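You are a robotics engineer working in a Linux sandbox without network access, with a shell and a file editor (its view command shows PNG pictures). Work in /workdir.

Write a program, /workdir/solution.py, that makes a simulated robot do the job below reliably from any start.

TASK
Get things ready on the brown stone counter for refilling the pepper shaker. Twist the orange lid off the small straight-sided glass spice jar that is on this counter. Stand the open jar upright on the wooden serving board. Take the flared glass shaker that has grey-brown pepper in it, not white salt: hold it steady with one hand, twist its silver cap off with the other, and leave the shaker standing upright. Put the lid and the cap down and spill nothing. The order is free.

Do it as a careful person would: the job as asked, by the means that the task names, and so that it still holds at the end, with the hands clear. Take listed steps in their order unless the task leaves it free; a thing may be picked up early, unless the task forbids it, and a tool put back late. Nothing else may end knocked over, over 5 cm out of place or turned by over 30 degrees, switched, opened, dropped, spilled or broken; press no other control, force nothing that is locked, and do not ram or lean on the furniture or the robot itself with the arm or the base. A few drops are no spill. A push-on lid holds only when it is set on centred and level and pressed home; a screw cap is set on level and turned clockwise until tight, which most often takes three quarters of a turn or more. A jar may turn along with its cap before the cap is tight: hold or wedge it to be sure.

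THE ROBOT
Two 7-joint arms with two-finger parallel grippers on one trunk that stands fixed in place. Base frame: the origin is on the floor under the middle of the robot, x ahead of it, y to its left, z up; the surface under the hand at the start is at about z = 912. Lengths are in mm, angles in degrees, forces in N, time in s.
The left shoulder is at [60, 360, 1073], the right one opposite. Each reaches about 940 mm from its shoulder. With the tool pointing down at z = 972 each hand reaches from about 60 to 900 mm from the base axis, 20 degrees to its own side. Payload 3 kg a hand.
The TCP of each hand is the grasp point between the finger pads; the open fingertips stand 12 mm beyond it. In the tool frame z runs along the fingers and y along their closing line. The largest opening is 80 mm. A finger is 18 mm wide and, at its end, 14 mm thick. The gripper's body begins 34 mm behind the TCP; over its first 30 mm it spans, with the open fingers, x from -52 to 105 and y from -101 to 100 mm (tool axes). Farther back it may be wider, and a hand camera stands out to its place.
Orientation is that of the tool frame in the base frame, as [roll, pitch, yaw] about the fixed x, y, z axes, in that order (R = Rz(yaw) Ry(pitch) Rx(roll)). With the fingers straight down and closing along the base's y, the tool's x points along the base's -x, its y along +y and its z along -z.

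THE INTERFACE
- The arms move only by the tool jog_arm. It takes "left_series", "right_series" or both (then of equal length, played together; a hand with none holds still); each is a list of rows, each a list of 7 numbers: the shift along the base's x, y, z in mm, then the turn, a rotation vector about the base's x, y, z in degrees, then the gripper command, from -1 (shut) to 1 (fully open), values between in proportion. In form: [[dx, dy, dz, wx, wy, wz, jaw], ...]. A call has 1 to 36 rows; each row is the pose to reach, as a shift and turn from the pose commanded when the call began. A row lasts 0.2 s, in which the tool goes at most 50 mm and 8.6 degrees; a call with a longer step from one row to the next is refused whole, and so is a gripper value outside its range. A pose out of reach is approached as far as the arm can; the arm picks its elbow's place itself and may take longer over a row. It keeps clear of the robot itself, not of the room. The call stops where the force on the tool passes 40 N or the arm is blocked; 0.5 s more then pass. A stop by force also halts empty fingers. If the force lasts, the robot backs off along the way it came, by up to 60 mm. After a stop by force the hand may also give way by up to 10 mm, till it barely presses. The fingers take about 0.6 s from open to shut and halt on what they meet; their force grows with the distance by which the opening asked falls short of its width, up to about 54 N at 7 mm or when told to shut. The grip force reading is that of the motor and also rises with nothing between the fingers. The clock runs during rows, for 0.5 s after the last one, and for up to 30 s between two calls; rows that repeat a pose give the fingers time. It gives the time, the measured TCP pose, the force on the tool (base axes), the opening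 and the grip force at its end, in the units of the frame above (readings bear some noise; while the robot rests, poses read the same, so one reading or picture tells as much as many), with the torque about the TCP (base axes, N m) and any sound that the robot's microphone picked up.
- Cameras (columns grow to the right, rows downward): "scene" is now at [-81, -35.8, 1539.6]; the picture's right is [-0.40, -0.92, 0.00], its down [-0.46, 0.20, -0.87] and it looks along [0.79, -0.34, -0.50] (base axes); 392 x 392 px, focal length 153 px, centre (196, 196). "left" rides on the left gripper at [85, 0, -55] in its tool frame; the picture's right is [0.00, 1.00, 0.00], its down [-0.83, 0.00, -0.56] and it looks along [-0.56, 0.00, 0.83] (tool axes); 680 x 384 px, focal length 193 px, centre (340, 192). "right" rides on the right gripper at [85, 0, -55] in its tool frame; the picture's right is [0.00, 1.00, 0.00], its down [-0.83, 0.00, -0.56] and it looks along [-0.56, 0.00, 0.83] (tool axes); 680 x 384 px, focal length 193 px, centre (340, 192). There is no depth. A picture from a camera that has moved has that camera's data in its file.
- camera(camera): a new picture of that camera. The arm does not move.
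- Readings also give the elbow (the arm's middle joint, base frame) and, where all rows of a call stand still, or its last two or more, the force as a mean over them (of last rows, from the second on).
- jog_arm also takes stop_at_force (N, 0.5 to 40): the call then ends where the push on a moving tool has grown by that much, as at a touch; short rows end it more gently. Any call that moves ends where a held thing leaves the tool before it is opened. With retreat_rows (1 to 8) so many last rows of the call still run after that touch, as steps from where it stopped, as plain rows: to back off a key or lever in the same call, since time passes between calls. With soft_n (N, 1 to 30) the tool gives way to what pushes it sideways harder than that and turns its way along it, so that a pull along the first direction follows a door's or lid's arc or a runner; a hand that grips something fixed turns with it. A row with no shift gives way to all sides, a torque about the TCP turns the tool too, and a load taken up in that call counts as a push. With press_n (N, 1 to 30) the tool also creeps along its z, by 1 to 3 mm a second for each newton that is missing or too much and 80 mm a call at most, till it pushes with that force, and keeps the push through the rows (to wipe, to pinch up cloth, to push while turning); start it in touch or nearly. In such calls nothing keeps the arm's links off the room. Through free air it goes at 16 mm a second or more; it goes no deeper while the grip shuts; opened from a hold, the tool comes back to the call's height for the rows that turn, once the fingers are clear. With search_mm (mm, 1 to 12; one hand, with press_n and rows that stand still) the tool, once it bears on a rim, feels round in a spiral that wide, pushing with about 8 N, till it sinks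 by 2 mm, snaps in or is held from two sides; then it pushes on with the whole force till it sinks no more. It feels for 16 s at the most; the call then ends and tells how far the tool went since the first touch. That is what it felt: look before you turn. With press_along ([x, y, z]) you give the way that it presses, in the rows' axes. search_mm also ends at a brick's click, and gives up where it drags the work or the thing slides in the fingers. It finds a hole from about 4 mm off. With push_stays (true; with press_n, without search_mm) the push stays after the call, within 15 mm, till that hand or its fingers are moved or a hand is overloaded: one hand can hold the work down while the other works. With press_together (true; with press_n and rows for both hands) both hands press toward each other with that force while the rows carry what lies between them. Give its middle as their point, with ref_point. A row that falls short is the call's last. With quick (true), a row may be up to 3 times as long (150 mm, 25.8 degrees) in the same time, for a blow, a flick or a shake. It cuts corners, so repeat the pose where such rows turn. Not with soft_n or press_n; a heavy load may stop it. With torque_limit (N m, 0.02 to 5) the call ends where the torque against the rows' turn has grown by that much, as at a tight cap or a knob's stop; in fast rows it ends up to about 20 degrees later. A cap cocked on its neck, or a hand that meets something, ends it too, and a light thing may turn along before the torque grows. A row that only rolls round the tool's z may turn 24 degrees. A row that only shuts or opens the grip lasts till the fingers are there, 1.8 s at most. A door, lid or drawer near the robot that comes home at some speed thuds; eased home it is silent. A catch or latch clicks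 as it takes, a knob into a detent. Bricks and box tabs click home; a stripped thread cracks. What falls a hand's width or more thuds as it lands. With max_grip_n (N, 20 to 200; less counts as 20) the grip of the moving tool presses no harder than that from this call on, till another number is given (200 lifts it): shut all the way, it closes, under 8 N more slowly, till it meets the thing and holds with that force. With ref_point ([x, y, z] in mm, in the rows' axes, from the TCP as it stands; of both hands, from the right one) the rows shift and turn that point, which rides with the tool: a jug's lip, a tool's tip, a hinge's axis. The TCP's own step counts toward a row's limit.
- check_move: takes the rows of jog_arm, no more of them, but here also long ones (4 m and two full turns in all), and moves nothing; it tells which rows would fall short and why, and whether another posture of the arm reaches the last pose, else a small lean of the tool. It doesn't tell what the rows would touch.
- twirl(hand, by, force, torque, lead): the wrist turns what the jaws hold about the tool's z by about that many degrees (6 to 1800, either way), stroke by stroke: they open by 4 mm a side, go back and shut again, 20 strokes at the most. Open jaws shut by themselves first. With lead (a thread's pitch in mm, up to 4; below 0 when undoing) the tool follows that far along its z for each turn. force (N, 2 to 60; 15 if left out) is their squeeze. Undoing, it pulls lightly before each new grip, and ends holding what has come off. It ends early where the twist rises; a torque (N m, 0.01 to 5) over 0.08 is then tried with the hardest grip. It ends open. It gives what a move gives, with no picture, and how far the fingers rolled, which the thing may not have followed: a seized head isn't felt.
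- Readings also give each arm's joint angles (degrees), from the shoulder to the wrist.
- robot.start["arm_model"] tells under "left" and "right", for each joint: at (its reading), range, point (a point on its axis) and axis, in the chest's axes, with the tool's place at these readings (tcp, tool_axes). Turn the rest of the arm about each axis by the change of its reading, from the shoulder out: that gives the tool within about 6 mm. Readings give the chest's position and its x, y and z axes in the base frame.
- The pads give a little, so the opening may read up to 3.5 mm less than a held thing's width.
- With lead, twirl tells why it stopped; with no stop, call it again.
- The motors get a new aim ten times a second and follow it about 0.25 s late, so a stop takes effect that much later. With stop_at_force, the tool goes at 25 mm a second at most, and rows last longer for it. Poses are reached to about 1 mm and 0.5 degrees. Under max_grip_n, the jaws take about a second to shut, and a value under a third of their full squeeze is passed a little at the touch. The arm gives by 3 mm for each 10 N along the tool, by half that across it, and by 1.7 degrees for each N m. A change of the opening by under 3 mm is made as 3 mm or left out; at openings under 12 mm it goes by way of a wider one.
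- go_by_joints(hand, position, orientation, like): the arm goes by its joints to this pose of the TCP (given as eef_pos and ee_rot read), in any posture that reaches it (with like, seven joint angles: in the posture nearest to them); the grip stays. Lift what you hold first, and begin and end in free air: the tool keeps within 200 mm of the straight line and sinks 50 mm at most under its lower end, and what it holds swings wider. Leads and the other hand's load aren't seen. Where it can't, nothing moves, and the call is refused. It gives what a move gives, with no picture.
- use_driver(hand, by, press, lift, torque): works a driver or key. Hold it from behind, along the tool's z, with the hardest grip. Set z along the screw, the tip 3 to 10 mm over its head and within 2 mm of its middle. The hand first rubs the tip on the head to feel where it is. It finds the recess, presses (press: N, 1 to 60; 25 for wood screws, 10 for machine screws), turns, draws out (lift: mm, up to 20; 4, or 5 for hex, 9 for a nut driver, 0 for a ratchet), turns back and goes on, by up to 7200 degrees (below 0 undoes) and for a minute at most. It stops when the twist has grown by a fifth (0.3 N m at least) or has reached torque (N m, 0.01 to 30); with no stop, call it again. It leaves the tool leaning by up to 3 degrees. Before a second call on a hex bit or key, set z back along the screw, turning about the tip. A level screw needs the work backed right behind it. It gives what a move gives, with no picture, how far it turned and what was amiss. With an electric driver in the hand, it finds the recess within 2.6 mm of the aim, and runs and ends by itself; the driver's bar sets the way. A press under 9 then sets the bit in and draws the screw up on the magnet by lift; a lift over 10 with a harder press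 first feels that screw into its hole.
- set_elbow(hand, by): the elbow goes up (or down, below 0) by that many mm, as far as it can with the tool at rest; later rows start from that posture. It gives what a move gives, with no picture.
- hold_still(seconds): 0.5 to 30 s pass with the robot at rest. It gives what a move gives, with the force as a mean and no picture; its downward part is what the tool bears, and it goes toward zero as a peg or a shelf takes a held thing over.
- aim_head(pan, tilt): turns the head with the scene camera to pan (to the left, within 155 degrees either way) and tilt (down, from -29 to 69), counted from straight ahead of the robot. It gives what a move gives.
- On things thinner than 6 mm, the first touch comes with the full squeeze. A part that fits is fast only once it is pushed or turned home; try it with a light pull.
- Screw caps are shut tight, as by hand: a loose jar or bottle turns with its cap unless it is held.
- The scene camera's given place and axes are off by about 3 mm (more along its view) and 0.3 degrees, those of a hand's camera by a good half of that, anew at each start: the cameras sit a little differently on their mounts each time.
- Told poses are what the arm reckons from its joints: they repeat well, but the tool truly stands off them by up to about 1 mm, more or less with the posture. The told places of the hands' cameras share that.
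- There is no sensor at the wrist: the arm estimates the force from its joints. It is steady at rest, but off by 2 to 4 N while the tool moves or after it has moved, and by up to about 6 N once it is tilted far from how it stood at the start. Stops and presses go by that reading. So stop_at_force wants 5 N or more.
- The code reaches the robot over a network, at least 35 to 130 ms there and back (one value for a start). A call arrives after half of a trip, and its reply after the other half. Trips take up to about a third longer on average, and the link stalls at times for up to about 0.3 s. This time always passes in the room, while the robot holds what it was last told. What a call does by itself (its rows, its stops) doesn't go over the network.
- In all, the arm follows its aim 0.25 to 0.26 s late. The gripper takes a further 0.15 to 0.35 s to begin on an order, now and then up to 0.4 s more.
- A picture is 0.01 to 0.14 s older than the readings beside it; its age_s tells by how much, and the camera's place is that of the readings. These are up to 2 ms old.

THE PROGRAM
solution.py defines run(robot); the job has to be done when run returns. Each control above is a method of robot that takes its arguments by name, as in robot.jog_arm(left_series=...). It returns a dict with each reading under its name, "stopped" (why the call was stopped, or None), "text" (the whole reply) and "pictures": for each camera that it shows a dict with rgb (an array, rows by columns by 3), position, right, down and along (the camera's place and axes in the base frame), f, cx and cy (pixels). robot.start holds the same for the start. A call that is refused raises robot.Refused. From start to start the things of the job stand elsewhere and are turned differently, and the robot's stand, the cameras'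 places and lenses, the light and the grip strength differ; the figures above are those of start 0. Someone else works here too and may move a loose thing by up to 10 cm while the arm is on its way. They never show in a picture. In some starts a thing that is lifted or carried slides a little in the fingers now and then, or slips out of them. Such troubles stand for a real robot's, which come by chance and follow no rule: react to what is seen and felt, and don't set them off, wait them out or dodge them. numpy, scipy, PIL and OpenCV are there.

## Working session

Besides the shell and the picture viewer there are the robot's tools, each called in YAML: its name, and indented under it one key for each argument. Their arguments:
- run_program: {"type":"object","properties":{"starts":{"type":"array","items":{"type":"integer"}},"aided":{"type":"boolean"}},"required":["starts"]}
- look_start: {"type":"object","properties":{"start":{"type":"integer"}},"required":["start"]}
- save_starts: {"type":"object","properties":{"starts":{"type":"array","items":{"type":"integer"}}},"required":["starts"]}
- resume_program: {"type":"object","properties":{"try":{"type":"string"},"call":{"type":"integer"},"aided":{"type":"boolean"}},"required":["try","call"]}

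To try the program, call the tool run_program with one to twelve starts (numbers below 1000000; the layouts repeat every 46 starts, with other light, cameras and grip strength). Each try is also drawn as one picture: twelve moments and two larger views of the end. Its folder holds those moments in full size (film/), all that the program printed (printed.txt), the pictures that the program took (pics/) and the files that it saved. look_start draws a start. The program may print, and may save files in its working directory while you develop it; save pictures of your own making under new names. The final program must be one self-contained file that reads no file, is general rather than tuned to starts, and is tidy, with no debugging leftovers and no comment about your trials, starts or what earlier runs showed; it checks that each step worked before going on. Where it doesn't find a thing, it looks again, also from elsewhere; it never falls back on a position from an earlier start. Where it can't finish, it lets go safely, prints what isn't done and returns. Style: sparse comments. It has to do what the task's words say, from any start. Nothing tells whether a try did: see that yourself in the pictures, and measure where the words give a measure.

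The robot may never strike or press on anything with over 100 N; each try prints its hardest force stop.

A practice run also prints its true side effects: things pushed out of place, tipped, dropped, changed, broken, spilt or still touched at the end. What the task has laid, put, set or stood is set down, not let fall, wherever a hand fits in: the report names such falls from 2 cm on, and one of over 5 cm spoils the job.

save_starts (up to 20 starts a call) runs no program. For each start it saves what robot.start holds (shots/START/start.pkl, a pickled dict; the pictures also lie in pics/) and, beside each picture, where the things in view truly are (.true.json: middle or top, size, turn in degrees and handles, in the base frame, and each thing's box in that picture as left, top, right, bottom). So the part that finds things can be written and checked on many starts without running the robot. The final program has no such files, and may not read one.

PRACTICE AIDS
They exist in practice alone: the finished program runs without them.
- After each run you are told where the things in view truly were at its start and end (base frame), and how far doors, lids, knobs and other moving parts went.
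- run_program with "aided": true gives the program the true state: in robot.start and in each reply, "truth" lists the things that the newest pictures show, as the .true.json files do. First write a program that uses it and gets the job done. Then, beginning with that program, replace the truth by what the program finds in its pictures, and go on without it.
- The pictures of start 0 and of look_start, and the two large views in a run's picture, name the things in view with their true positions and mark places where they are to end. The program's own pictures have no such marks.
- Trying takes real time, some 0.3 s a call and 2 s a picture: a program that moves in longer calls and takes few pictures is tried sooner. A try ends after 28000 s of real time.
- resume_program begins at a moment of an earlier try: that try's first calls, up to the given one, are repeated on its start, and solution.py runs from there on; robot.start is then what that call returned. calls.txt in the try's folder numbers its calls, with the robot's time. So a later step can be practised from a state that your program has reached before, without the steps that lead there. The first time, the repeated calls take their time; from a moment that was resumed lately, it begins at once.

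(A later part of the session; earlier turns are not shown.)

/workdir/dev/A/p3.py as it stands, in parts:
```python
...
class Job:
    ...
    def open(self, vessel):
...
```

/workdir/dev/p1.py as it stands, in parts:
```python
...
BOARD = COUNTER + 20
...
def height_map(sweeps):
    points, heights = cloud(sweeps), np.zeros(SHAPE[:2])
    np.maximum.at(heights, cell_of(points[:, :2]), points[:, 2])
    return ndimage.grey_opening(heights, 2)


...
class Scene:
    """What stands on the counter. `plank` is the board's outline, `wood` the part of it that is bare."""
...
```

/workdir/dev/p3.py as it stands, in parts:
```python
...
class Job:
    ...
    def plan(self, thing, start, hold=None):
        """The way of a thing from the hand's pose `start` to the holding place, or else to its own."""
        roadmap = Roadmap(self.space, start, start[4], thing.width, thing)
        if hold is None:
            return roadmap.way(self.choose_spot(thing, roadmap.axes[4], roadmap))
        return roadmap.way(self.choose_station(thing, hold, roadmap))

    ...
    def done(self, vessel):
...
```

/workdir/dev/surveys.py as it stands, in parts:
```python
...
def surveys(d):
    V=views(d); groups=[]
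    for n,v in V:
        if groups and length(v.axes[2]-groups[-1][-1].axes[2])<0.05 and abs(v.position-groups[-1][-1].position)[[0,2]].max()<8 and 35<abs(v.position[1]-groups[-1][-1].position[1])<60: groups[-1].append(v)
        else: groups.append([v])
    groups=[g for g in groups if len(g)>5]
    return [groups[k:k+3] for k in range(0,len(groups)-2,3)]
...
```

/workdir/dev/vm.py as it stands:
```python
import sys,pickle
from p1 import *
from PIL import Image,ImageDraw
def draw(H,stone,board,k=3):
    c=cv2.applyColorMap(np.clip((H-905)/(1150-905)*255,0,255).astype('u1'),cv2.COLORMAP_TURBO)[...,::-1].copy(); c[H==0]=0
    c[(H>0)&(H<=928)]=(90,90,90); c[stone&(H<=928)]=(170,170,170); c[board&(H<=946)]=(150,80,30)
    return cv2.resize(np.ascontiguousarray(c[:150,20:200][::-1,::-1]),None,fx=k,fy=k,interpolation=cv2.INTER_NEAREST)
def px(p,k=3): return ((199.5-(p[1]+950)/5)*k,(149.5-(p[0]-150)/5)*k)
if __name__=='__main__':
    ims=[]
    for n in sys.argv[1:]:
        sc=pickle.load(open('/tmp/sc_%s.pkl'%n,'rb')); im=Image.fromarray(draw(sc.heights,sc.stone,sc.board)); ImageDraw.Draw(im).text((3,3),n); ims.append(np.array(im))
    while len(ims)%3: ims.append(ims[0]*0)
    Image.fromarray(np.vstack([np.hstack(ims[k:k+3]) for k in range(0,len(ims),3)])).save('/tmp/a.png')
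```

run_program:
  starts: [0,3,35,39]
  aided: true

```text
start 0: the program ran to its end; ended at 1535 s after 1549 calls; force stops 0; side effects: stone spray tipped; stone spray was pushed out of place; picture: runs/018_start0/film.png
truly, at the start (base frame, mm): spice jar middle [490.0, -143.0, 962.0], turned -30.0 degrees; wooden serving board middle [691.0, -285.0, 922.0], turned -88.0 degrees; pepper shaker middle [551.0, -270.0, 961.0], turned -70.0 degrees; stone counter spray trigger middle [481.0, -578.0, 1123.0], turned to -0.0 degrees (shut 0.0, open 24.0); stone counter spray bottle middle [440.0, -583.0, 1034.0], turned -172.0 degrees; pepper shaker cap middle [551.0, -270.0, 1007.0], turned -70.0 degrees; lid middle [490.0, -143.0, 1006.0], turned -30.0 degrees; kettle whistle cap middle [700.0, 77.0, 1045.0], turned to -0.0 degrees (shut 0.0, open 70.0); salt shaker cap middle [669.0, -367.0, 1027.0], turned -90.0 degrees; kettle lid middle [700.0, 200.0, 1062.0], turned -90.0 degrees; salt shaker middle [669.0, -367.0, 981.0], turned -90.0 degrees; stovetop kettle middle [700.0, 182.0, 1050.0], turned -90.0 degrees; blue sponge middle [279.0, -697.0, 991.0]; right front knob middle [877.0, 51.0, 1127.0], turned to 0.0 degrees (shut 0.0, open 300.0); blue sponge middle [259.0, -708.0, 961.0]; tealight middle [659.0, -241.0, 943.0], turned -20.0 degrees
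truly, at the end (base frame, mm): spice jar middle [645.0, -170.0, 982.0], turned -38.0 degrees; wooden serving board middle [691.0, -285.0, 922.0], turned -89.0 degrees; pepper shaker middle [539.0, -270.0, 961.0], turned -65.0 degrees; lid middle [455.0, -330.0, 921.0], turned -132.0 degrees; pepper shaker cap middle [515.0, -165.0, 919.0], turned -103.0 degrees; salt shaker cap middle [669.0, -367.0, 1027.0], turned -90.0 degrees; salt shaker middle [669.0, -367.0, 981.0], turned -90.0 degrees; black serving spoon middle [805.0, -311.0, 1098.0], turned -169.0 degrees; stone counter spray bottle middle [460.0, -711.0, 935.0], turned -171.0 degrees; black nylon turner middle [838.0, -345.0, 1079.0], turned -155.0 degrees; cream silicone spatula middle [812.0, -260.0, 1075.0], turned -147.0 degrees; blue sponge middle [279.0, -697.0, 991.0]; tealight middle [659.0, -241.0, 943.0], turned -20.0 degrees; glass tealight holder middle [659.0, -241.0, 945.0], turned -90.0 degrees; top counter drawer middle [592.0, -238.0, 747.0], slid to 0.0 (shut 0.0, open 420.0); grey turner middle [871.0, -352.0, 1086.0], turned -155.0 degrees
truly, parts that move: stone counter spray trigger turns from 0 (shut) to 24 (open) degrees: -0 at the start, -0 to -0 on the way, -0 at the end; kettle whistle cap turns from 0 (shut) to 70 (open) degrees: -0 at the start, -0 to -0 on the way, -0 at the end; right front knob turns from 0 (shut) to 300 (open) degrees: 0 at the start, 0 to 0 on the way, 0 at the end; top counter drawer slides from 0 (shut) to 420 (open) mm: 0 at the start, 0 to 0 on the way, 0 at the end; cookbook back half turns from 172 (shut) to 0 (open) degrees: -0 at the start, -0 to -0 on the way, -0 at the end; right page weight turns from 0 (shut) to 250 (open) degrees: -0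 at the start, -0 to -0 on the way, -0 at the end; right rear knob turns from 0 (shut) to 300 (open) degrees: 0 at the start, 0 to 0 on the way, 0 at the end
Setback: there is no room for the hand at the open spice jar
Setback: there is no room for the hand at the open spice jar
Setback: the open spice jar didn't get to its place
Not done: the spice jar isn't in its place

start 3: the program ran to its end; ended at 13 s after 4 calls; force stops 0; side effects: none; picture: runs/018_start3/film.png
truly, at the start (base frame, mm): spice jar middle [573.0, -162.0, 962.0], turned 7.0 degrees; wooden serving board middle [654.0, -365.0, 922.0], turned 126.0 degrees; pepper shaker middle [650.0, -617.0, 961.0], turned 16.0 degrees; stone counter spray trigger middle [581.0, -578.0, 1123.0], turned to -0.0 degrees (shut 0.0, open 24.0); stone counter spray bottle middle [540.0, -584.0, 1034.0], turned -172.0 degrees; lid middle [573.0, -162.0, 1006.0], turned 7.0 degrees; blue sponge middle [379.0, -697.0, 991.0]; pepper shaker cap middle [650.0, -617.0, 1007.0], turned 16.0 degrees; blue sponge middle [359.0, -708.0, 961.0]; salt shaker cap middle [625.0, -285.0, 1027.0], turned 125.0 degrees; clear plastic tub middle [355.0, -700.0, 962.0], turned -88.0 degrees; blue sponge middle [375.0, -694.0, 931.0]; salt shaker middle [625.0, -285.0, 981.0], turned 125.0 degrees; paper towel roll middle [448.0, -910.0, 1082.0], turned -90.0 degrees; tealight middle [675.0, -442.0, 944.0], turned 125.0 degrees; glass tealight holder middle [675.0, -442.0, 945.0], turned 125.0 degrees
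truly, at the end (base frame, mm): spice jar middle [573.0, -162.0, 962.0], turned 7.0 degrees; wooden serving board middle [654.0, -365.0, 922.0], turned 126.0 degrees; pepper shaker middle [650.0, -617.0, 961.0], turned 16.0 degrees; stone counter spray trigger middle [581.0, -578.0, 1123.0], turned to -0.0 degrees (shut 0.0, open 24.0); stone counter spray bottle middle [540.0, -584.0, 1034.0], turned -172.0 degrees; lid middle [573.0, -162.0, 1006.0], turned 7.0 degrees; blue sponge middle [379.0, -697.0, 991.0]; blue sponge middle [359.0, -708.0, 961.0]; salt shaker cap middle [625.0, -285.0, 1027.0], turned 125.0 degrees; pepper shaker cap middle [650.0, -617.0, 1007.0], turned 16.0 degrees; clear plastic tub middle [355.0, -700.0, 962.0], turned -88.0 degrees; blue sponge middle [375.0, -694.0, 931.0]; salt shaker middle [625.0, -285.0, 981.0], turned 125.0 degrees; tealight middle [675.0, -442.0, 944.0], turned 125.0 degrees; glass tealight holder middle [675.0, -442.0, 945.0], turned 125.0 degrees; tealight middle [705.0, -383.0, 943.0], turned -165.0 degrees
truly, parts that move: stone counter spray trigger turns from 0 (shut) to 24 (open) degrees: -0 at the start, -0 to -0 on the way, -0 at the end; kettle whistle cap turns from 0 (shut) to 70 (open) degrees: -0 at the start, -0 to -0 on the way, -0 at the end
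Stopped: the left hand was held up
Not done: the spice jar isn't open
Not done: the pepper shaker isn't open

start 35: the program ran to its end; ended at 596 s after 366 calls; force stops 0; side effects: none; picture: runs/018_start35/film.png
truly, at the start (base frame, mm): spice jar middle [515.0, -57.0, 962.0], turned 120.0 degrees; wooden serving board middle [485.0, -279.0, 922.0], turned 103.0 degrees; pepper shaker middle [585.0, -552.0, 961.0], turned 33.0 degrees; stone counter spray trigger middle [481.0, -578.0, 1123.0], turned to -0.0 degrees (shut 0.0, open 24.0); lid middle [515.0, -57.0, 1006.0], turned 120.0 degrees; kettle whistle cap middle [700.0, 77.0, 1045.0], turned to -0.0 degrees (shut 0.0, open 70.0); salt shaker cap middle [489.0, -194.0, 1027.0], turned 102.0 degrees; stone counter spray bottle middle [440.0, -583.0, 1034.0], turned -172.0 degrees; kettle lid middle [700.0, 200.0, 1062.0], turned -90.0 degrees; salt shaker middle [489.0, -194.0, 981.0], turned 102.0 degrees; tealight middle [475.0, -358.0, 944.0], turned 102.0 degrees; glass tealight holder middle [475.0, -358.0, 945.0], turned 102.0 degrees; pepper shaker cap middle [585.0, -552.0, 1007.0], turned 33.0 degrees; stovetop kettle middle [700.0, 182.0, 1050.0], turned -90.0 degrees; blue sponge middle [279.0, -697.0, 991.0]; right front knob middle [877.0, 51.0, 1127.0], turned to 0.0 degrees (shut 0.0, open 300.0)
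truly, at the end (base frame, mm): spice jar middle [455.0, -290.0, 982.0], turned 107.0 degrees; wooden serving board middle [485.0, -279.0, 922.0], turned 103.0 degrees; pepper shaker middle [605.0, -550.0, 961.0], turned 153.0 degrees; stone counter spray trigger middle [481.0, -578.0, 1123.0], turned to -0.0 degrees (shut 0.0, open 24.0); salt shaker middle [489.0, -194.0, 981.0], turned 102.0 degrees; stone counter spray bottle middle [440.0, -583.0, 1034.0], turned -172.0 degrees; salt shaker cap middle [489.0, -194.0, 1027.0], turned 102.0 degrees; tealight middle [475.0, -358.0, 944.0], turned 102.0 degrees; glass tealight holder middle [475.0, -358.0, 945.0], turned 102.0 degrees; lid middle [375.0, -455.0, 921.0], turned -68.0 degrees; tealight middle [525.0, -315.0, 943.0], turned 172.0 degrees; glass tealight holder middle [525.0, -315.0, 945.0], turned 102.0 degrees; pepper shaker cap middle [609.0, -469.0, 919.0], turned 53.0 degrees; black serving spoon middle [805.0, -294.0, 1098.0], turned -169.0 degrees; blue sponge middle [279.0, -697.0, 991.0]; top counter drawer middle [592.0, -239.0, 747.0], slid to 0.0 (shut 0.0, open 420.0)
truly, parts that move: stone counter spray trigger turns from 0 (shut) to 24 (open) degrees: -0 at the start, -0 to -0 on the way, -0 at the end; kettle whistle cap turns from 0 (shut) to 70 (open) degrees: -0 at the start, -0 to -0 on the way, -0 at the end; right front knob turns from 0 (shut) to 300 (open) degrees: 0 at the start, 0 to 0 on the way, 0 at the end; top counter drawer slides from 0 (shut) to 420 (open) mm: 0 at the start, 0 to 0 on the way, 0 at the end; pepper mill top turns from 0 (shut) to 360 (open) degrees: 0 at the start, 0 to 0 on the way, 0 at the end
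Done: the open jar stands on the board, the open shaker on the counter.

start 39: the program ran to its end; ended at 536 s after 347 calls; force stops 0; side effects: none; picture: runs/018_start39/film.png
truly, at the start (base frame, mm): spice jar middle [616.0, -65.0, 962.0], turned -91.0 degrees; wooden serving board middle [745.0, -202.0, 922.0], turned 96.0 degrees; pepper shaker middle [643.0, -416.0, 961.0], turned -40.0 degrees; stone counter spray bottle middle [590.0, -584.0, 1034.0], turned -172.0 degrees; pepper shaker cap middle [643.0, -416.0, 1007.0], turned -40.0 degrees; lid middle [616.0, -65.0, 1006.0], turned -91.0 degrees; blue sponge middle [429.0, -697.0, 991.0]; kettle whistle cap middle [850.0, 77.0, 1045.0], turned to -0.0 degrees (shut 0.0, open 70.0); salt shaker cap middle [761.0, -119.0, 1027.0], turned 94.0 degrees; kettle lid middle [850.0, 200.0, 1062.0], turned -90.0 degrees; blue sponge middle [409.0, -708.0, 961.0]; clear plastic tub middle [405.0, -700.0, 962.0], turned -88.0 degrees; blue sponge middle [425.0, -694.0, 931.0]; stovetop kettle middle [850.0, 182.0, 1050.0], turned -90.0 degrees; salt shaker middle [761.0, -119.0, 981.0], turned 94.0 degrees; tealight middle [724.0, -279.0, 944.0], turned 94.0 degrees
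truly, at the end (base frame, mm): spice jar middle [714.0, -201.0, 982.0], turned -46.0 degrees; wooden serving board middle [745.0, -202.0, 922.0], turned 96.0 degrees; pepper shaker middle [635.0, -415.0, 961.0], turned -45.0 degrees; stone counter spray trigger middle [631.0, -578.0, 1123.0], turned to -0.0 degrees (shut 0.0, open 24.0); stone counter spray bottle middle [590.0, -584.0, 1034.0], turned -172.0 degrees; pepper shaker cap middle [720.0, -431.0, 919.0], turned -92.0 degrees; lid middle [530.0, -390.0, 921.0], turned -139.0 degrees; tealight middle [724.0, -279.0, 944.0], turned 94.0 degrees; glass tealight holder middle [724.0, -279.0, 945.0], turned 94.0 degrees; black serving spoon middle [955.0, -287.0, 1098.0], turned -169.0 degrees; blue sponge middle [429.0, -697.0, 991.0]; tealight middle [780.0, -244.0, 943.0], turned 164.0 degrees; glass tealight holder middle [780.0, -244.0, 945.0], turned 94.0 degrees; salt shaker cap middle [761.0, -119.0, 1027.0], turned 94.0 degrees; blue sponge middle [409.0, -708.0, 961.0]; cream silicone spatula middle [961.0, -236.0, 1075.0], turned -147.0 degrees
truly, parts that move: kettle whistle cap turns from 0 (shut) to 70 (open) degrees: -0 at the start, -0 to -0 on the way, -0 at the end; stone counter spray trigger turns from 0 (shut) to 24 (open) degrees: -0 at the start, -0 to -0 on the way, -0 at the end; right front knob turns from 0 (shut) to 300 (open) degrees: 0 at the start, 0 to 0 on the way, 0 at the end; top counter drawer slides from 0 (shut) to 420 (open) mm: 0 at the start, 0 to 0 on the way, 0 at the end
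Done: the open jar stands on the board, the open shaker on the counter.
```

```bash
cd /workdir/runs
cat 018_start3/log.txt | cut -c1-330; echo; grep -n -E "^==|TRUTH.*bottle|TROUBLE|corner|whereab|mouth|open spice" 018_start0/log.txt | cut -c1-190 | head -75
```

```text
   TRUTH 1 spice jar [ 573. -162.  962.    0.]
   TRUTH 1 wooden serving board [ 654. -365.  922.    0.]
   TRUTH 1 pepper shaker [ 650. -617.  961.    0.]
1 t 1.8 R [433.9, -542.9, 1274.9] yaw 0 w 80.0 g 0.0 F [0.0, 0.0, 0.0] swing -9 | w 80.0  
2 t 3.5 R [399.9, -479.9, 1230.5] yaw -0 w 80.0 g 0.1 F [1.5, -1.1, 1.2] swing 0 | w 80.0  
3 t 10.3 L [330.0, -59.7, 1170.1] yaw -53 w 80.0 g 0.1 F [-2.5, 0.4, -0.6] q [  43  -29   19  151 -135   38 -208] | w 80.0  
4 t 13.2 L [327.2, -64.9, 1164.7] yaw 166 w 80.0 g 0.0 F [-3.8, 0.1, -2.2] q [ -17  -78   64  145  -90   -5 -207] | w 80.0  ["left hand out of reach, approached as far as the arm can: row 11 (row 11: the arm would meet the robot's body; short by 2.0 mm and 5.0 degrees)"]

8:== survey
9:   corner [ 322.5 -482.5] {'pepper shaker': array([ 554.2, -271.3, 1014.4]), 'spice jar': array([ 491.4, -145. , 1015. ])}
10:   whereabouts None  0.0s
11:   whereabouts None  0.0s
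14:== attend
15:   whereabouts [ 491.4 -145. 1015. ]  0.0s
17:== shift spice jar
18:== pick spice jar
29:== carry
39:== set_down
47:== steady
57:== unscrew
78:== shift lid
79:== carry
89:== set_down
96:== take_over open spice jar
105:== shift open spice jar
108:== carry
121:== set_down
130:   locate (([ 645.3, -170.5, 1032. ]), 0.24076704680919647) open spice jar moved 0.4 0.1s
131:== survey
132:   corner [ 322.5 -482.5] {'open spice jar': array([ 645.3, -170.5, 1032. ]), 'lid': array([ 454.8, -332.2,  930. ]), 'pepper shaker': array([ 553.8, -272. , 1014.4])}
133:   whereabouts [ 648.3 -170. 1012. ]  0.1s
134:   whereabouts None  0.0s
136:== attend
137:   whereabouts [ 648.3 -170. 1012. ]  0.1s
138:== shift open spice jar
139:== pick open spice jar
146:   locate (([ 644.3, -168. , 1012. ]), 0.13038381934165955) open spice jar moved 4.5 0.1s
147:== search open spice jar
148:== survey
149:   corner [ 322.5 -482.5] {'open spice jar': array([ 648.3, -170. , 1012. ]), 'lid': array([ 454.8, -332.2,  930. ]), 'pepper shaker': array([ 553.2, -272.5, 1014.4])}
150:   whereabouts [ 649.5 -168.8 1012. ]  0.1s
151:== pick open spice jar
152:   TROUBLE in choose_grasp there is no room for the hand at the open spice jar
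153:   TROUBLE in pick there is no room for the hand at the open spice jar
154:   TROUBLE in shift there is no room for the hand at the open spice jar
155:   TROUBLE in attend there is no room for the hand at the open spice jar
156:== let_go
159:== survey
160:   corner [ 322.5 -482.5] {'open spice jar': array([ 648.3, -170. , 1012. ]), 'lid': array([ 454.8, -332.2,  930. ]), 'pepper shaker': array([ 553.5, -272.4, 1014.4])}
161:   whereabouts [ 648.8 -169.3 1012. ]  0.1s
162:   whereabouts None  0.0s
164:== attend
165:   whereabouts [ 553.5 -272.4 1014.4]  0.0s
167:== shift pepper shaker
168:== pick pepper shaker
179:== carry
192:== set_down
200:== steady
210:== unscrew
231:== shift cap
232:== carry
240:== set_down
248:== take_over open pepper shaker
256:== shift open pepper shaker
259:== carry
268:== set_down
278:== survey
279:   corner [ 322.5 -482.5] {'open spice jar': array([ 648.8, -169.3, 1012. ]), 'lid': array([ 454.8, -332.2,  930. ]), 'open pepper shaker': array([ 537. , -270.9, 1012. ]), 'cap': array(
280:   whereabouts [ 650.4 -170.7 1012. ]  0.1s
281:   whereabouts [ 546.5 -271.7 1012. ]  0.1s
282:== attend
283:   whereabouts [ 650.4 -170.7 1012. ]  0.1s
284:== shift open spice jar
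285:== pick open spice jar
291:   locate (([ 643.2, -168.7, 1012. ]), 0.28986209630966187) open spice jar moved 7.5 0.0s
295:   locate (([ 644.8, -167.1, 1012. ]), 0.1434480845928192) open spice jar moved 2.3 0.0s
299:== search open spice jar
300:== survey
301:   corner [ 322.5 -482.5] {'open spice jar': array([ 650.4, -170.7, 1012. ]), 'lid': array([ 454.8, -332.2,  930. ]), 'open pepper shaker': array([ 546.5, -271.7, 1012. ]), 'cap': array(
302:   whereabouts [ 653.1 -169.6 1012. ]  0.1s
303:== pick open spice jar
310:   locate (([ 639.1, -177.2, 1012. ]), 0.11824413388967514) open spice jar moved 15.9 0.0s
311:== search open spice jar
```

```bash
cd /workdir/runs; grep -n -E "TRUTH.*(bottle|trigger)" 018_start0/log.txt | head -3; n=$(grep -n -E "TRUTH.*(bottle|trigger)" 018_start0/log.txt | head -1 | cut -d: -f1); sed -n "$((n-9)),$((n+4))p" 018_start0/log.txt | cut -c1-230; grep -o "swing -*[0-9]*" 018_start0/log.txt | cut -d' ' -f2 | tr '\n' ' '; echo;  grep -o "swing -*[0-9]*" 018_start35/log.txt | cut -d' ' -f2 | tr '\n' ' '; echo; grep -o "swing -*[0-9]*" 018_start39/log.txt | cut -d' ' -f2 | tr '\n' ' '
```

```text
313:   TRUTH 597 stone counter spray bottle [ 460. -711.  935.   90.]
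314:   TRUTH 603 stone counter spray trigger [ 515. -792.  934.    0.]
   choose_grasp [ 653.1 -169.6 992.  20.  -30. ] room 4 0.0s
574 t 733.0 R [653.0, -170.1, 1059.5] yaw 19 w 79.9 g 0.1 F [0.7, -0.5, 2.3] swing -280 | w 79.9  
575 t 734.2 R [652.9, -170.4, 1057.5] yaw 19 w 79.9 g 0.1 F [2.1, -0.9, 2.5] swing -280 | w 79.9  
577 t 736.5 R [652.5, -170.0, 1057.9] yaw -15 w 79.9 g 0.0 F [1.7, 0.1, 1.6] swing -246 | w 79.9  
579 t 740.1 R [652.8, -170.5, 1057.5] yaw 55 w 79.9 g 0.1 F [0.9, 1.0, 0.7] swing -290 | w 79.9  ['the right forearm leant on something, up to 6 N']
581 t 742.2 R [652.9, -170.1, 1057.5] yaw 20 w 79.9 g 0.1 F [1.9, 0.2, 1.9] swing -274 | w 79.9  
   locate (([ 639.1, -177.2, 1012. ]), 0.11824413388967514) open spice jar moved 15.9 0.0s
== search open spice jar
== survey
   TRUTH 597 stone counter spray bottle [ 460. -711.  935.   90.]
   TRUTH 603 stone counter spray trigger [ 515. -792.  934.    0.]
   corner [ 322.5 -482.5] {'open spice jar': array([ 650.4, -170.7, 1012. ]), 'lid': array([ 454.8, -332.2,  930. ]), 'open pepper shaker': array([ 546.5, -271.7, 1012. ]), 'cap': array([ 515.8, -165.5,  927. ])}
   whereabouts [ 648.7 -172.1 1012. ]  0.1s
== pick open spice jar
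-26 -57 -8 -8 -8 -8 -5 -4 -5 -18 -25 -24 -24 -27 -27 -42 -40 22 -42 21 21 20 20 -81 -81 24 23 -82 -83 -85 -85 -93 -86 -70 -45 -41 -41 -53 -53 27 27 25 25 25 16 6 -3 -2 -7 -7 -7 -6 -6 -4 -9 -5 5 6 12 2 4 -203 -203 -134 -134 -129 -132 -126 -126 -127 -152 -172 -177 -175 -174 -176 -176 -227 -226 -141 -228 -142 -142 -139 -138 -273 -273 -137 -137 -272 -274 -272 -272 -280 -268 -255 -255 -255 -252 -252 -176 -176 -166 -166 -167 -166 -149 -127 -124 -124 -131 -130 -97 -165 -130 -164 -164 -183 -163 -171 -186 -169 -170 -174 -163 -280 -280 -246 -290 -274 -265 -265 -220 -289 -265 -289 -289 -282 -289 -307 -307 -264 -264 -219 -290 -265 -265 -265 -220 -290 -265 -245 -246 -246 -246 -246 -247 -248 -240 -250 -251 -200 -284 -250 -265 -264 -219 -290 -264 -224 -226 -172 -269 -225 -283 -283 -250 -290 -273 -284 -284 -252 -291 -276 -308 -308 
-42 -44 -0 -0 -1 -1 -3 -3 -2 -2 -1 2 5 8 10 14 9 -7 -33 -59 -57 -40 -30 -25 -24 -24 -24 -24 -139 -136 -43 -136 -46 -46 -42 -42 -197 -197 -40 -40 -197 -197 -198 -198 -228 -206 -178 -178 -174 -174 -183 -183 -37 -37 -35 -35 -36 -65 -86 -94 -80 -63 -59 -59 -66 -66 -47 -86 -64 -89 -89 -95 -97 -104 -105 -102 -77 -125 -134 -166 -183 -158 -156 -158 -160 -160 -196 -197 -103 -198 -103 -103 -101 -101 -250 -250 -101 -102 -250 -251 -252 -252 -259 -261 -255 -244 -241 -233 -232 -232 -230 -230 -163 -163 -152 -155 -155 -204 -247 -282 -281 -278 -260 -245 -228 -206 -208 -208 -202 -202 -202 
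-5 -21 -8 -8 -8 -9 -10 -10 -9 -3 1 1 1 3 3 1 0 7 2 8 8 5 5 -0 -1 6 6 1 0 -0 -0 -1 -3 -2 -1 0 0 -4 -4 16 16 8 9 9 -3 -13 -10 -18 -21 -22 -22 -21 -21 -13 -27 -20 14 14 15 17 18 18 18 5 -4 -5 -5 -5 -6 -6 -11 -10 -3 -8 -6 -6 -4 -4 -9 -9 -1 -2 -10 -10 -13 -13 -8 5 25 43 51 51 51 47 47 -21 -21 -12 -12 -13 -8 6 24 25 25 19 19 19 15 16 
```

```bash
cd /workdir/dev; cat > sv.py <<'E'
import sys
from surveys import *
from vm import draw
from PIL import Image
ims=[]
for a in sys.argv[1:]:
    d,k=a.split(':'); S=surveys('../runs/'+d)[int(k)]; H=height_map(S); sc=Scene(sum(S,[]),H); pickle.dump(sc,open('/tmp/sc_%s_%s_%s.pkl'%(d[:3],d.split('start')[1],k),'wb'))
    ims.append(np.hstack([draw(H,sc.plank,sc.wood),cv2.resize(np.ascontiguousarray((sc.plan(BOARD)*1.5).clip(0,255).astype('u1')[:150,20:200][::-1,::-1]),None,fx=3,fy=3),draw(np.where(sc.wood,932,np.where(sc.plank,1000,915)),sc.wood,sc.wood)]))
Image.fromarray(np.vstack(ims)).save('/tmp/a.png')
E
python sv.py 018_start0:1
```

```text
(no output)
```

View /tmp/a.png

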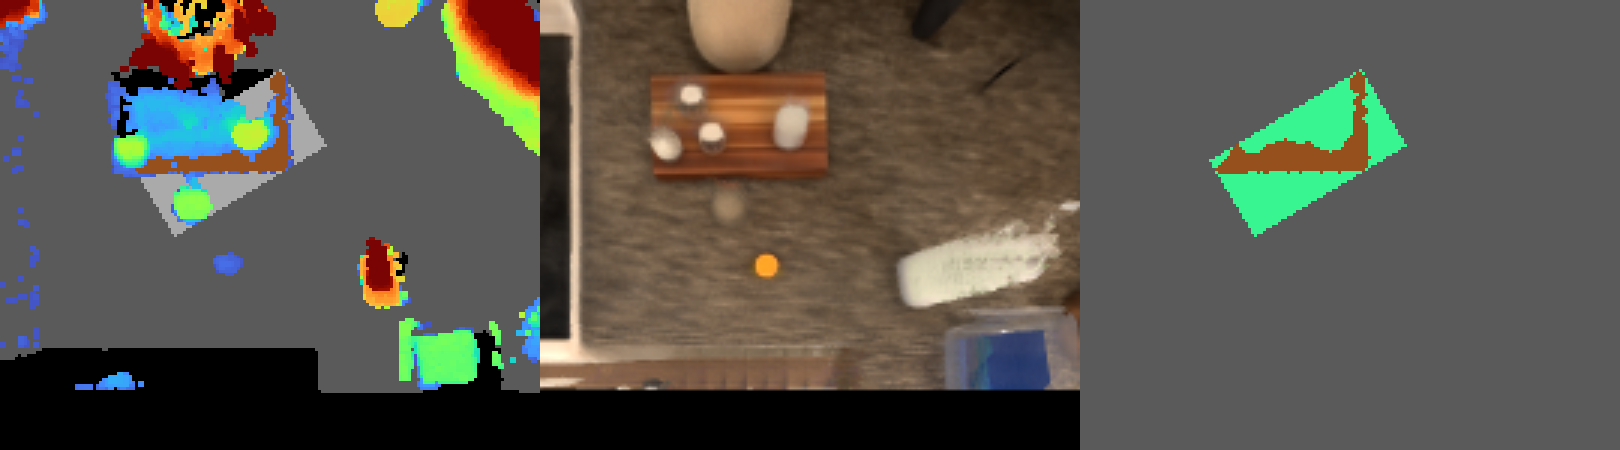

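```bash
cd /workdir/dev; wc -l p1.py p2.py p3.py p4.py; cat p1.py
```

```text
  351 p1.py
  258 p2.py
  446 p3.py
   60 p4.py
 1115 total
"""Open the spice jar and the pepper shaker.

The right hand's camera maps the counter by stereo. The right hand brings each vessel to the counter's
front edge, where the left hand holds it while the top is unscrewed and laid down; then the right hand
stands it in its place. Everything is carried just above the surface, so that a slip does little harm.
"""
from dataclasses import dataclass

import cv2
import numpy as np
from scipy import ndimage
from scipy.sparse import csgraph, csr_matrix
from scipy.spatial.transform import Rotation

COUNTER = 912.0
BOARD = COUNTER + 20
CELL = 5.0
ORIGIN = np.array([150.0, -950.0, COUNTER])
SHAPE = (180, 230, 100)
GRID = ORIGIN[:2] + CELL * np.moveaxis(np.indices(SHAPE[:2]), 0, -1)
UP = np.array([0.0, 0.0, 1.0])


@dataclass(frozen=True)
class Thing:
    """Sizes in mm. It is gripped `grip` above its foot, where it is `width` wide."""
    name: str
    top: str
    radius: float
    height: float
    grip: float
    width: float


@dataclass(frozen=True)
class Vessel:
    shut: Thing
    open: Thing
    cover: Thing
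    barrel: float


JAR = Vessel(Thing("spice jar", "orange", 21.5, 103.0, 80.0, 42.0),
             Thing("open spice jar", "mouth", 21.5, 100.0, 80.0, 42.0),
             Thing("lid", "orange", 19.0, 18.0, 15.5, 38.0), 42.0)
SHAKER = Vessel(Thing("pepper shaker", "holes", 28.5, 102.4, 98.0, 40.5),
                Thing("open pepper shaker", "mouth", 28.5, 100.0, 92.0, 33.3),
                Thing("cap", "holes", 20.5, 15.0, 12.5, 40.5), 55.4)
COVERS = (JAR.cover, SHAKER.cover)


class Trouble(Exception):
    pass


def at_height(xy, z):
    xy = np.asarray(xy, float)[..., :2]
    return np.concatenate([xy, np.broadcast_to(z, xy.shape[:-1])[..., None]], -1)


def ring(radius, count):
    angles = np.arange(count) * 2 * np.pi / count
    return radius * np.stack([np.cos(angles), np.sin(angles), 0 * angles], -1)


def length(v):
    return np.linalg.norm(v, axis=-1)


def blur(image, sigma):
    return cv2.GaussianBlur(image.astype(np.float32), (0, 0), sigma)


# Pictures

def unblocked():
    """Pixels of a hand camera that the open gripper leaves free."""
    mask = np.ones((384, 680), np.uint8)
    mask[332:] = 0
    finger = np.array([(222, 234), (276, 234), (276, 298), (228, 340), (116, 340)])
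    cv2.fillPoly(mask, [finger, finger * [-1, 1] + [680, 0]], 0)
    return mask


UNBLOCKED = unblocked()


@dataclass
class View:
    image: np.ndarray
    position: np.ndarray
    axes: np.ndarray
    lens: np.ndarray

    @classmethod
    def of(cls, picture, shift=0.0):
        u, _, vt = np.linalg.svd([picture[k] for k in ("right", "down", "along")])
        lens = [[picture["f"], 0, picture["cx"] - 0.5], [0, picture["f"], picture["cy"] - 0.5], [0, 0, 1]]
        return cls(np.asarray(picture["rgb"], np.uint8), np.add(picture["position"], shift), u @ vt, np.array(lens))

    def project(self, points):
        q = (points - self.position) @ (self.lens @ self.axes).T
        return q[..., :2] / np.maximum(q[..., 2:], 1e-3), q[..., 2]

    def rays(self, pixels):
        return at_height(pixels, 1.0) @ np.linalg.inv(self.lens @ self.axes).T

    def colours(self, points):
        """Colours at a 2D array of points; NaN where the picture doesn't show them."""
        pixels = np.clip(self.project(points)[0], -9, 999).astype(np.float32)
        rgb = cv2.remap(self.image.astype(np.float32), pixels, None, cv2.INTER_LINEAR, borderMode=cv2.BORDER_REPLICATE)
        rgb[cv2.remap(UNBLOCKED, pixels, None, cv2.INTER_NEAREST) == 0] = np.nan
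        return rgb


def crossing(origins, directions):
    """The point nearest to all of these lines."""
    across = [np.eye(3) - np.outer(d, d) / (d @ d) for d in directions]
    return np.linalg.solve(sum(across), sum(m @ o for m, o in zip(across, origins)))


def mount_error(view, tcp, axes):
    """How far the camera sits from its told place (tool axes), by the corners of the open finger pads."""
    grey = blur(view.image.mean(2), 0.8)
    tried = np.mgrid[218:246:0.125, 260:284:0.125].reshape(2, -1).T
    corners, rays = [], []
    for side in (-1, 1):
        def brightness(q):
            return ndimage.map_coordinates(grey, [q[..., 1] - 0.5, 339.5 + side * (340 - q[..., 0])], order=1)

        score = 0
        for edge in np.array([(11.6, -26.5), (11.2, 20.2)]):
            line = tried[:, None] + np.linspace(0.15, 0.9, 12)[:, None] * edge
            step = 1.2 * np.array([abs(edge[1]), -edge[0] * np.sign(edge[1])]) / length(edge)
            score = score + np.sqrt(np.maximum((brightness(line - step) - brightness(line + step)).mean(1), 0))
        u, v = tried[score.argmax()]
        corners.append(tcp + axes @ [11.1, 47.0 * side, -7.1])
        rays.append(view.rays([339.5 + side * (340 - u), v - 0.5]))
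    error = axes.T @ (crossing(corners, rays) - view.position)
    return error if length(error) < 9 else np.zeros(3)


def depth_view(a, b, span=112):
    """Depths from two pictures taken side by side."""
    if (b.position - a.position) @ a.axes[0] < 0:
        a, b = b, a
    base = b.position - a.position
    down = np.cross(a.axes[2], base)
    axes = np.array([v / length(v) for v in (base, down, np.cross(base, down))])
    images, masks = [], []
    for view in (a, b):
        warp = a.lens @ axes @ np.linalg.inv(view.lens @ view.axes)
        image = cv2.warpPerspective(view.image, warp, (680, 384), borderMode=cv2.BORDER_REPLICATE)
        images.append(cv2.copyMakeBorder(image, 0, 0, span, 0, cv2.BORDER_CONSTANT))
        masks.append(cv2.warpPerspective(UNBLOCKED, warp, (680, 384), flags=cv2.INTER_NEAREST) > 0)
    matcher = cv2.StereoSGBM_create(0, span, 5, P1=600, P2=2400, disp12MaxDiff=1, uniquenessRatio=10,
                                    speckleWindowSize=40, speckleRange=1, mode=cv2.STEREO_SGBM_MODE_SGBM_3WAY)
    shift = matcher.compute(*images)[:, span:] / 16
    rows, columns = np.indices(shift.shape)
    partner = np.round(columns - shift).astype(int)
    good = (shift > 1) & (partner >= 0) & masks[0] & masks[1][rows, partner.clip(0, 679)]
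    return View(np.where(good, a.lens[0, 0] * length(base) / np.maximum(shift, 1), np.nan), a.position, axes, a.lens)


def cloud(sweeps):
    """Points above the floor on which several picture pairs agree."""
    depths = [depth_view(a, b) for sweep in sweeps for a, b in zip(sweep, sweep[1:])]
    pixels = np.moveaxis(np.indices((680, 384)), 0, -1)[::2, ::2]
    points = np.concatenate([(d.position + d.rays(pixels) * d.image.T[::2, ::2, None]).reshape(-1, 3) for d in depths])
    low = ORIGIN - [0, 0, 12]
    points = points[((points > low) & (points < low + CELL * (np.array(SHAPE) - 1))).all(1)]
    points = points[np.unique(np.ravel_multi_index(((points - low) // 3).astype(int).T, (500,) * 3), return_index=True)[1]]
    agree, beyond = np.zeros((2, len(points)))
    for d in depths:
        uv, z = d.project(points)
        seen = np.flatnonzero(((uv > 0) & (uv < [679, 383])).all(1))
        u, v = np.round(uv[seen]).astype(int).T
        gap = (d.image[v, u] - z[seen]) / (4 + z[seen] ** 2 / 25000)
        agree[seen] += abs(gap) < 1
        beyond[seen] += gap > 1
    return points[(agree >= 2) & (agree > 0.6 * beyond)]


def cell_of(points):
    index = np.round((points - ORIGIN[:points.shape[-1]]) / CELL).astype(int)
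    return tuple(index[..., k].clip(0, SHAPE[k] - 1) for k in range(points.shape[-1]))


def height_map(sweeps):
    points, heights = cloud(sweeps), np.zeros(SHAPE[:2])
    np.maximum.at(heights, cell_of(points[:, :2]), points[:, 2])
    return ndimage.grey_opening(heights, 2)


def consensus(views, points):
    """The median of what the pictures show at these points."""
    stack = np.sort([view.colours(points) for view in views], 0)
    count = np.isfinite(stack).sum(0, keepdims=True)
    return np.nan_to_num(np.take_along_axis(stack, np.maximum(count - 1, 0) // 2, 0)[0])


def square(half, step):
    count = round(half / step)
    return step * np.moveaxis(np.indices((2 * count + 1,) * 2) - count, 0, -1)


def best_match(feature, models, step):
    """Offset from the middle and correlation of the best of the models."""
    scores = np.max([cv2.matchTemplate(feature, m.astype(np.float32), cv2.TM_CCOEFF_NORMED) for m in models], 0)
    best = np.array(np.unravel_index(scores.argmax(), scores.shape))
    return at_height(step * (best - len(scores) // 2), 0.0), float(scores.max())


def orangeness(rgb, stone):
    """How orange a colour is, with the stone's colour taking out the camera's cast."""
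    r, g, b = np.moveaxis(rgb / stone + 0.1, -1, 0)
    return (r + g - 2 * b) / (r + g + b)


def largest(mask):
    labels, count = ndimage.label(mask)
    return labels == 1 + np.bincount(labels.ravel())[1:].argmax() if count else mask


def inset(mask):
    return CELL * (ndimage.distance_transform_edt(mask) - 0.5)


def rectangle_round(mask):
    filled = np.zeros(mask.shape, np.uint8)
    if mask.any():
        corners = cv2.boxPoints(cv2.minAreaRect(cv2.findNonZero(mask.astype(np.uint8))))
        cv2.fillConvexPoly(filled, np.round(16 * corners).astype(np.int32), 1, shift=4)
    return filled > 0


def inner_corner(heights):
    """Where the counter's front edge meets its wing on the right."""
    covered = ndimage.binary_opening(heights > 0, iterations=2)
    front = np.median(GRID[covered.argmax(0), 0, 0][abs(GRID[0, :, 1] + 250) < 190]) + CELL / 2
    wing = covered[abs(GRID[:, 0, 0] - front + 35) < 15] & (GRID[0, :, 1] < -300)
    return np.array([front, np.median([GRID[0, row, 1].max(initial=-950) for row in wing])])


def wooden(rgb, stone):
    r, g, b = np.moveaxis(rgb / stone + 0.05, -1, 0)
    return r > 1.45 * b


class Scene:
    """What stands on the counter. `plank` is the board's outline, `wood` the part of it that is bare."""

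    def __init__(self, views, heights):
        self.views, self.heights = views, heights
        level = ndimage.binary_closing((heights > 0) & (heights < COUNTER + 16))
        low, high = self.plan(COUNTER), self.plan(BOARD)
        self.colour = np.median(low[level & (abs(GRID[..., 1] + 300) < 250)], 0)
        raised = ndimage.binary_closing(abs(heights - BOARD - 8) < 24, iterations=2)
        self.wood = largest(ndimage.binary_opening(wooden(low, self.colour) & wooden(high, self.colour) & raised))
        self.plank = rectangle_round(self.wood)

    def plan(self, z):
        fine = consensus(self.views, at_height(cv2.resize(GRID, None, fx=2, fy=2), z))
        return cv2.resize(fine, SHAPE[1::-1], interpolation=cv2.INTER_AREA)

    def level(self, point):
        return BOARD if self.plank[cell_of(point[:2])] else COUNTER

    def uprights(self):
        """Tops of the slim things that stand about as tall as a jar."""
        heights = self.heights
        peak = ndimage.median_filter(heights, 5)
        around = length(square(50, CELL))
        drop = peak - ndimage.percentile_filter(heights, 65, footprint=abs(around - 46) < 4)
        labels, count = ndimage.label((abs(peak - COUNTER - 108) < 26) & (drop > 45))
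        tops = []
        for k in range(1, count + 1):
            top = (labels == k) & (peak > peak[labels == k].max() - 10)
            if top.sum() >= 12:
                tops.append(at_height(GRID[top].mean(0), np.median(peak[top])))
        return tops

    def humps(self):
        """Middles of the things on the counter that are about as large as a lid."""
        labels, count = ndimage.label(ndimage.binary_opening(self.heights > COUNTER + 13, iterations=2))
        blobs = [labels == k for k in range(1, count + 1)]
        return [GRID[b].mean(0) for b in blobs if 25 < b.sum() < 150 and self.heights[b].max() < COUNTER + 55]

    def identify(self, top):
        """Which shut vessel the upright thing is, if any, and how round its top looks."""
        def cost(view):
            sight = top + np.linspace(0.15, 1, 60)[:, None] * (view.position - top)
            hidden = (tall[cell_of(sight[:, :2])] > sight[:, 2]).any()
            return length(view.position - top) + 300 * hidden + 999 * np.isnan(view.colours(top[None, None])).any()

        tall = ndimage.maximum_filter(self.heights, 7)
        near = sorted(self.views, key=cost)[:11]
        grey = np.log(consensus(near, top + at_height(square(38, 1), 0.0)).mean(2) + 10)
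        roundness = best_match(blur(grey, 1), [blur(length(square(28, 1)) < 20, 1.5)], 1)[1]
        cover, filling = (np.median(consensus(near, (top - down * UP + ring(8, 12))[None])[0], 0) for down in (0, 78))
        if orangeness(cover, self.colour) > 0.3:
            return JAR.shut, roundness
        peppery = 0.8 < (filling / self.colour).mean() < 2.0
        return SHAKER.shut if peppery and roundness > 0.55 else None, roundness

    def find(self, thing):
        """Tops of all that may be this thing."""
        if thing in COVERS:
            return [at_height(spot, COUNTER + thing.height) for spot in self.humps()]
        tops = [at_height(top, self.level(top) + thing.height) for top in self.uprights()]
        if thing.top == "mouth":
            return tops
        found = [(roundness, k) for k, (kind, roundness) in enumerate(map(self.identify, tops)) if kind is thing]
        return [tops[max(found)[1]]] if found else []


def locate(views, thing, guess, stone, reach):
    """The middle of a thing's top on the level of the guess, and how well it matches."""
    step, half = 0.4, {"orange": 42, "holes": 12.4, "mouth": 19.2}[thing.top]
    spots = square(half, step)
    points = guess + at_height(square(half + reach, step), 0.0)
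    rgb = np.ma.masked_invalid([view.colours(points) for view in views]).mean(0).filled(np.nan)
    hidden = np.isnan(rgb[..., 0])
    if hidden[len(rgb) // 2, len(rgb) // 2]:
        return guess, 0.0
    rgb = rgb[tuple(ndimage.distance_transform_edt(hidden, return_distances=False, return_indices=True))]
    grey = np.log(rgb.mean(2) + 10)

    def detail(image):
        return blur(image, 1.7) - blur(image, 6)

    def orientation(vectors, floor):
        doubled = (vectors @ [1, 1j]) ** 2 / (length(vectors) ** 2 + floor ** 2 + 1e-12)
        return np.dstack([doubled.real, doubled.imag]).astype(np.float32)

    if thing.top == "orange":
        feature = detail(np.maximum(rgb / stone @ [1, 1, -2], 0))
        sight = views[0].position - guess
        shares = [depth / (sight[2] + depth) for depth in np.linspace(1, 17.5, 7)]
        discs = [((19 * (1 - s) - length(spots - s * sight[:2])) / step + 0.5).clip(0, 1) for s in shares]
        models = [detail(np.max(discs, 0))]
    elif thing.top == "holes":
        feature = detail(-grey)
        patterns = [[(0, 0), *ring(8.7, 72)[first::12, :2]] for first in range(12)]
        models = [detail(sum(length(spots - hole) < 1.3 for hole in pattern)) for pattern in patterns]
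    else:
        slopes = np.dstack(np.gradient(blur(grey, 1.5)))
        feature = orientation(slopes, 2 * np.median(length(slopes)))
        models = [orientation(spots, 0) * np.exp(-((length(spots) - 15.6) / 1.8) ** 2)[..., None]]
    offset, score = best_match(feature, models, step)
    return guess + offset, score
```

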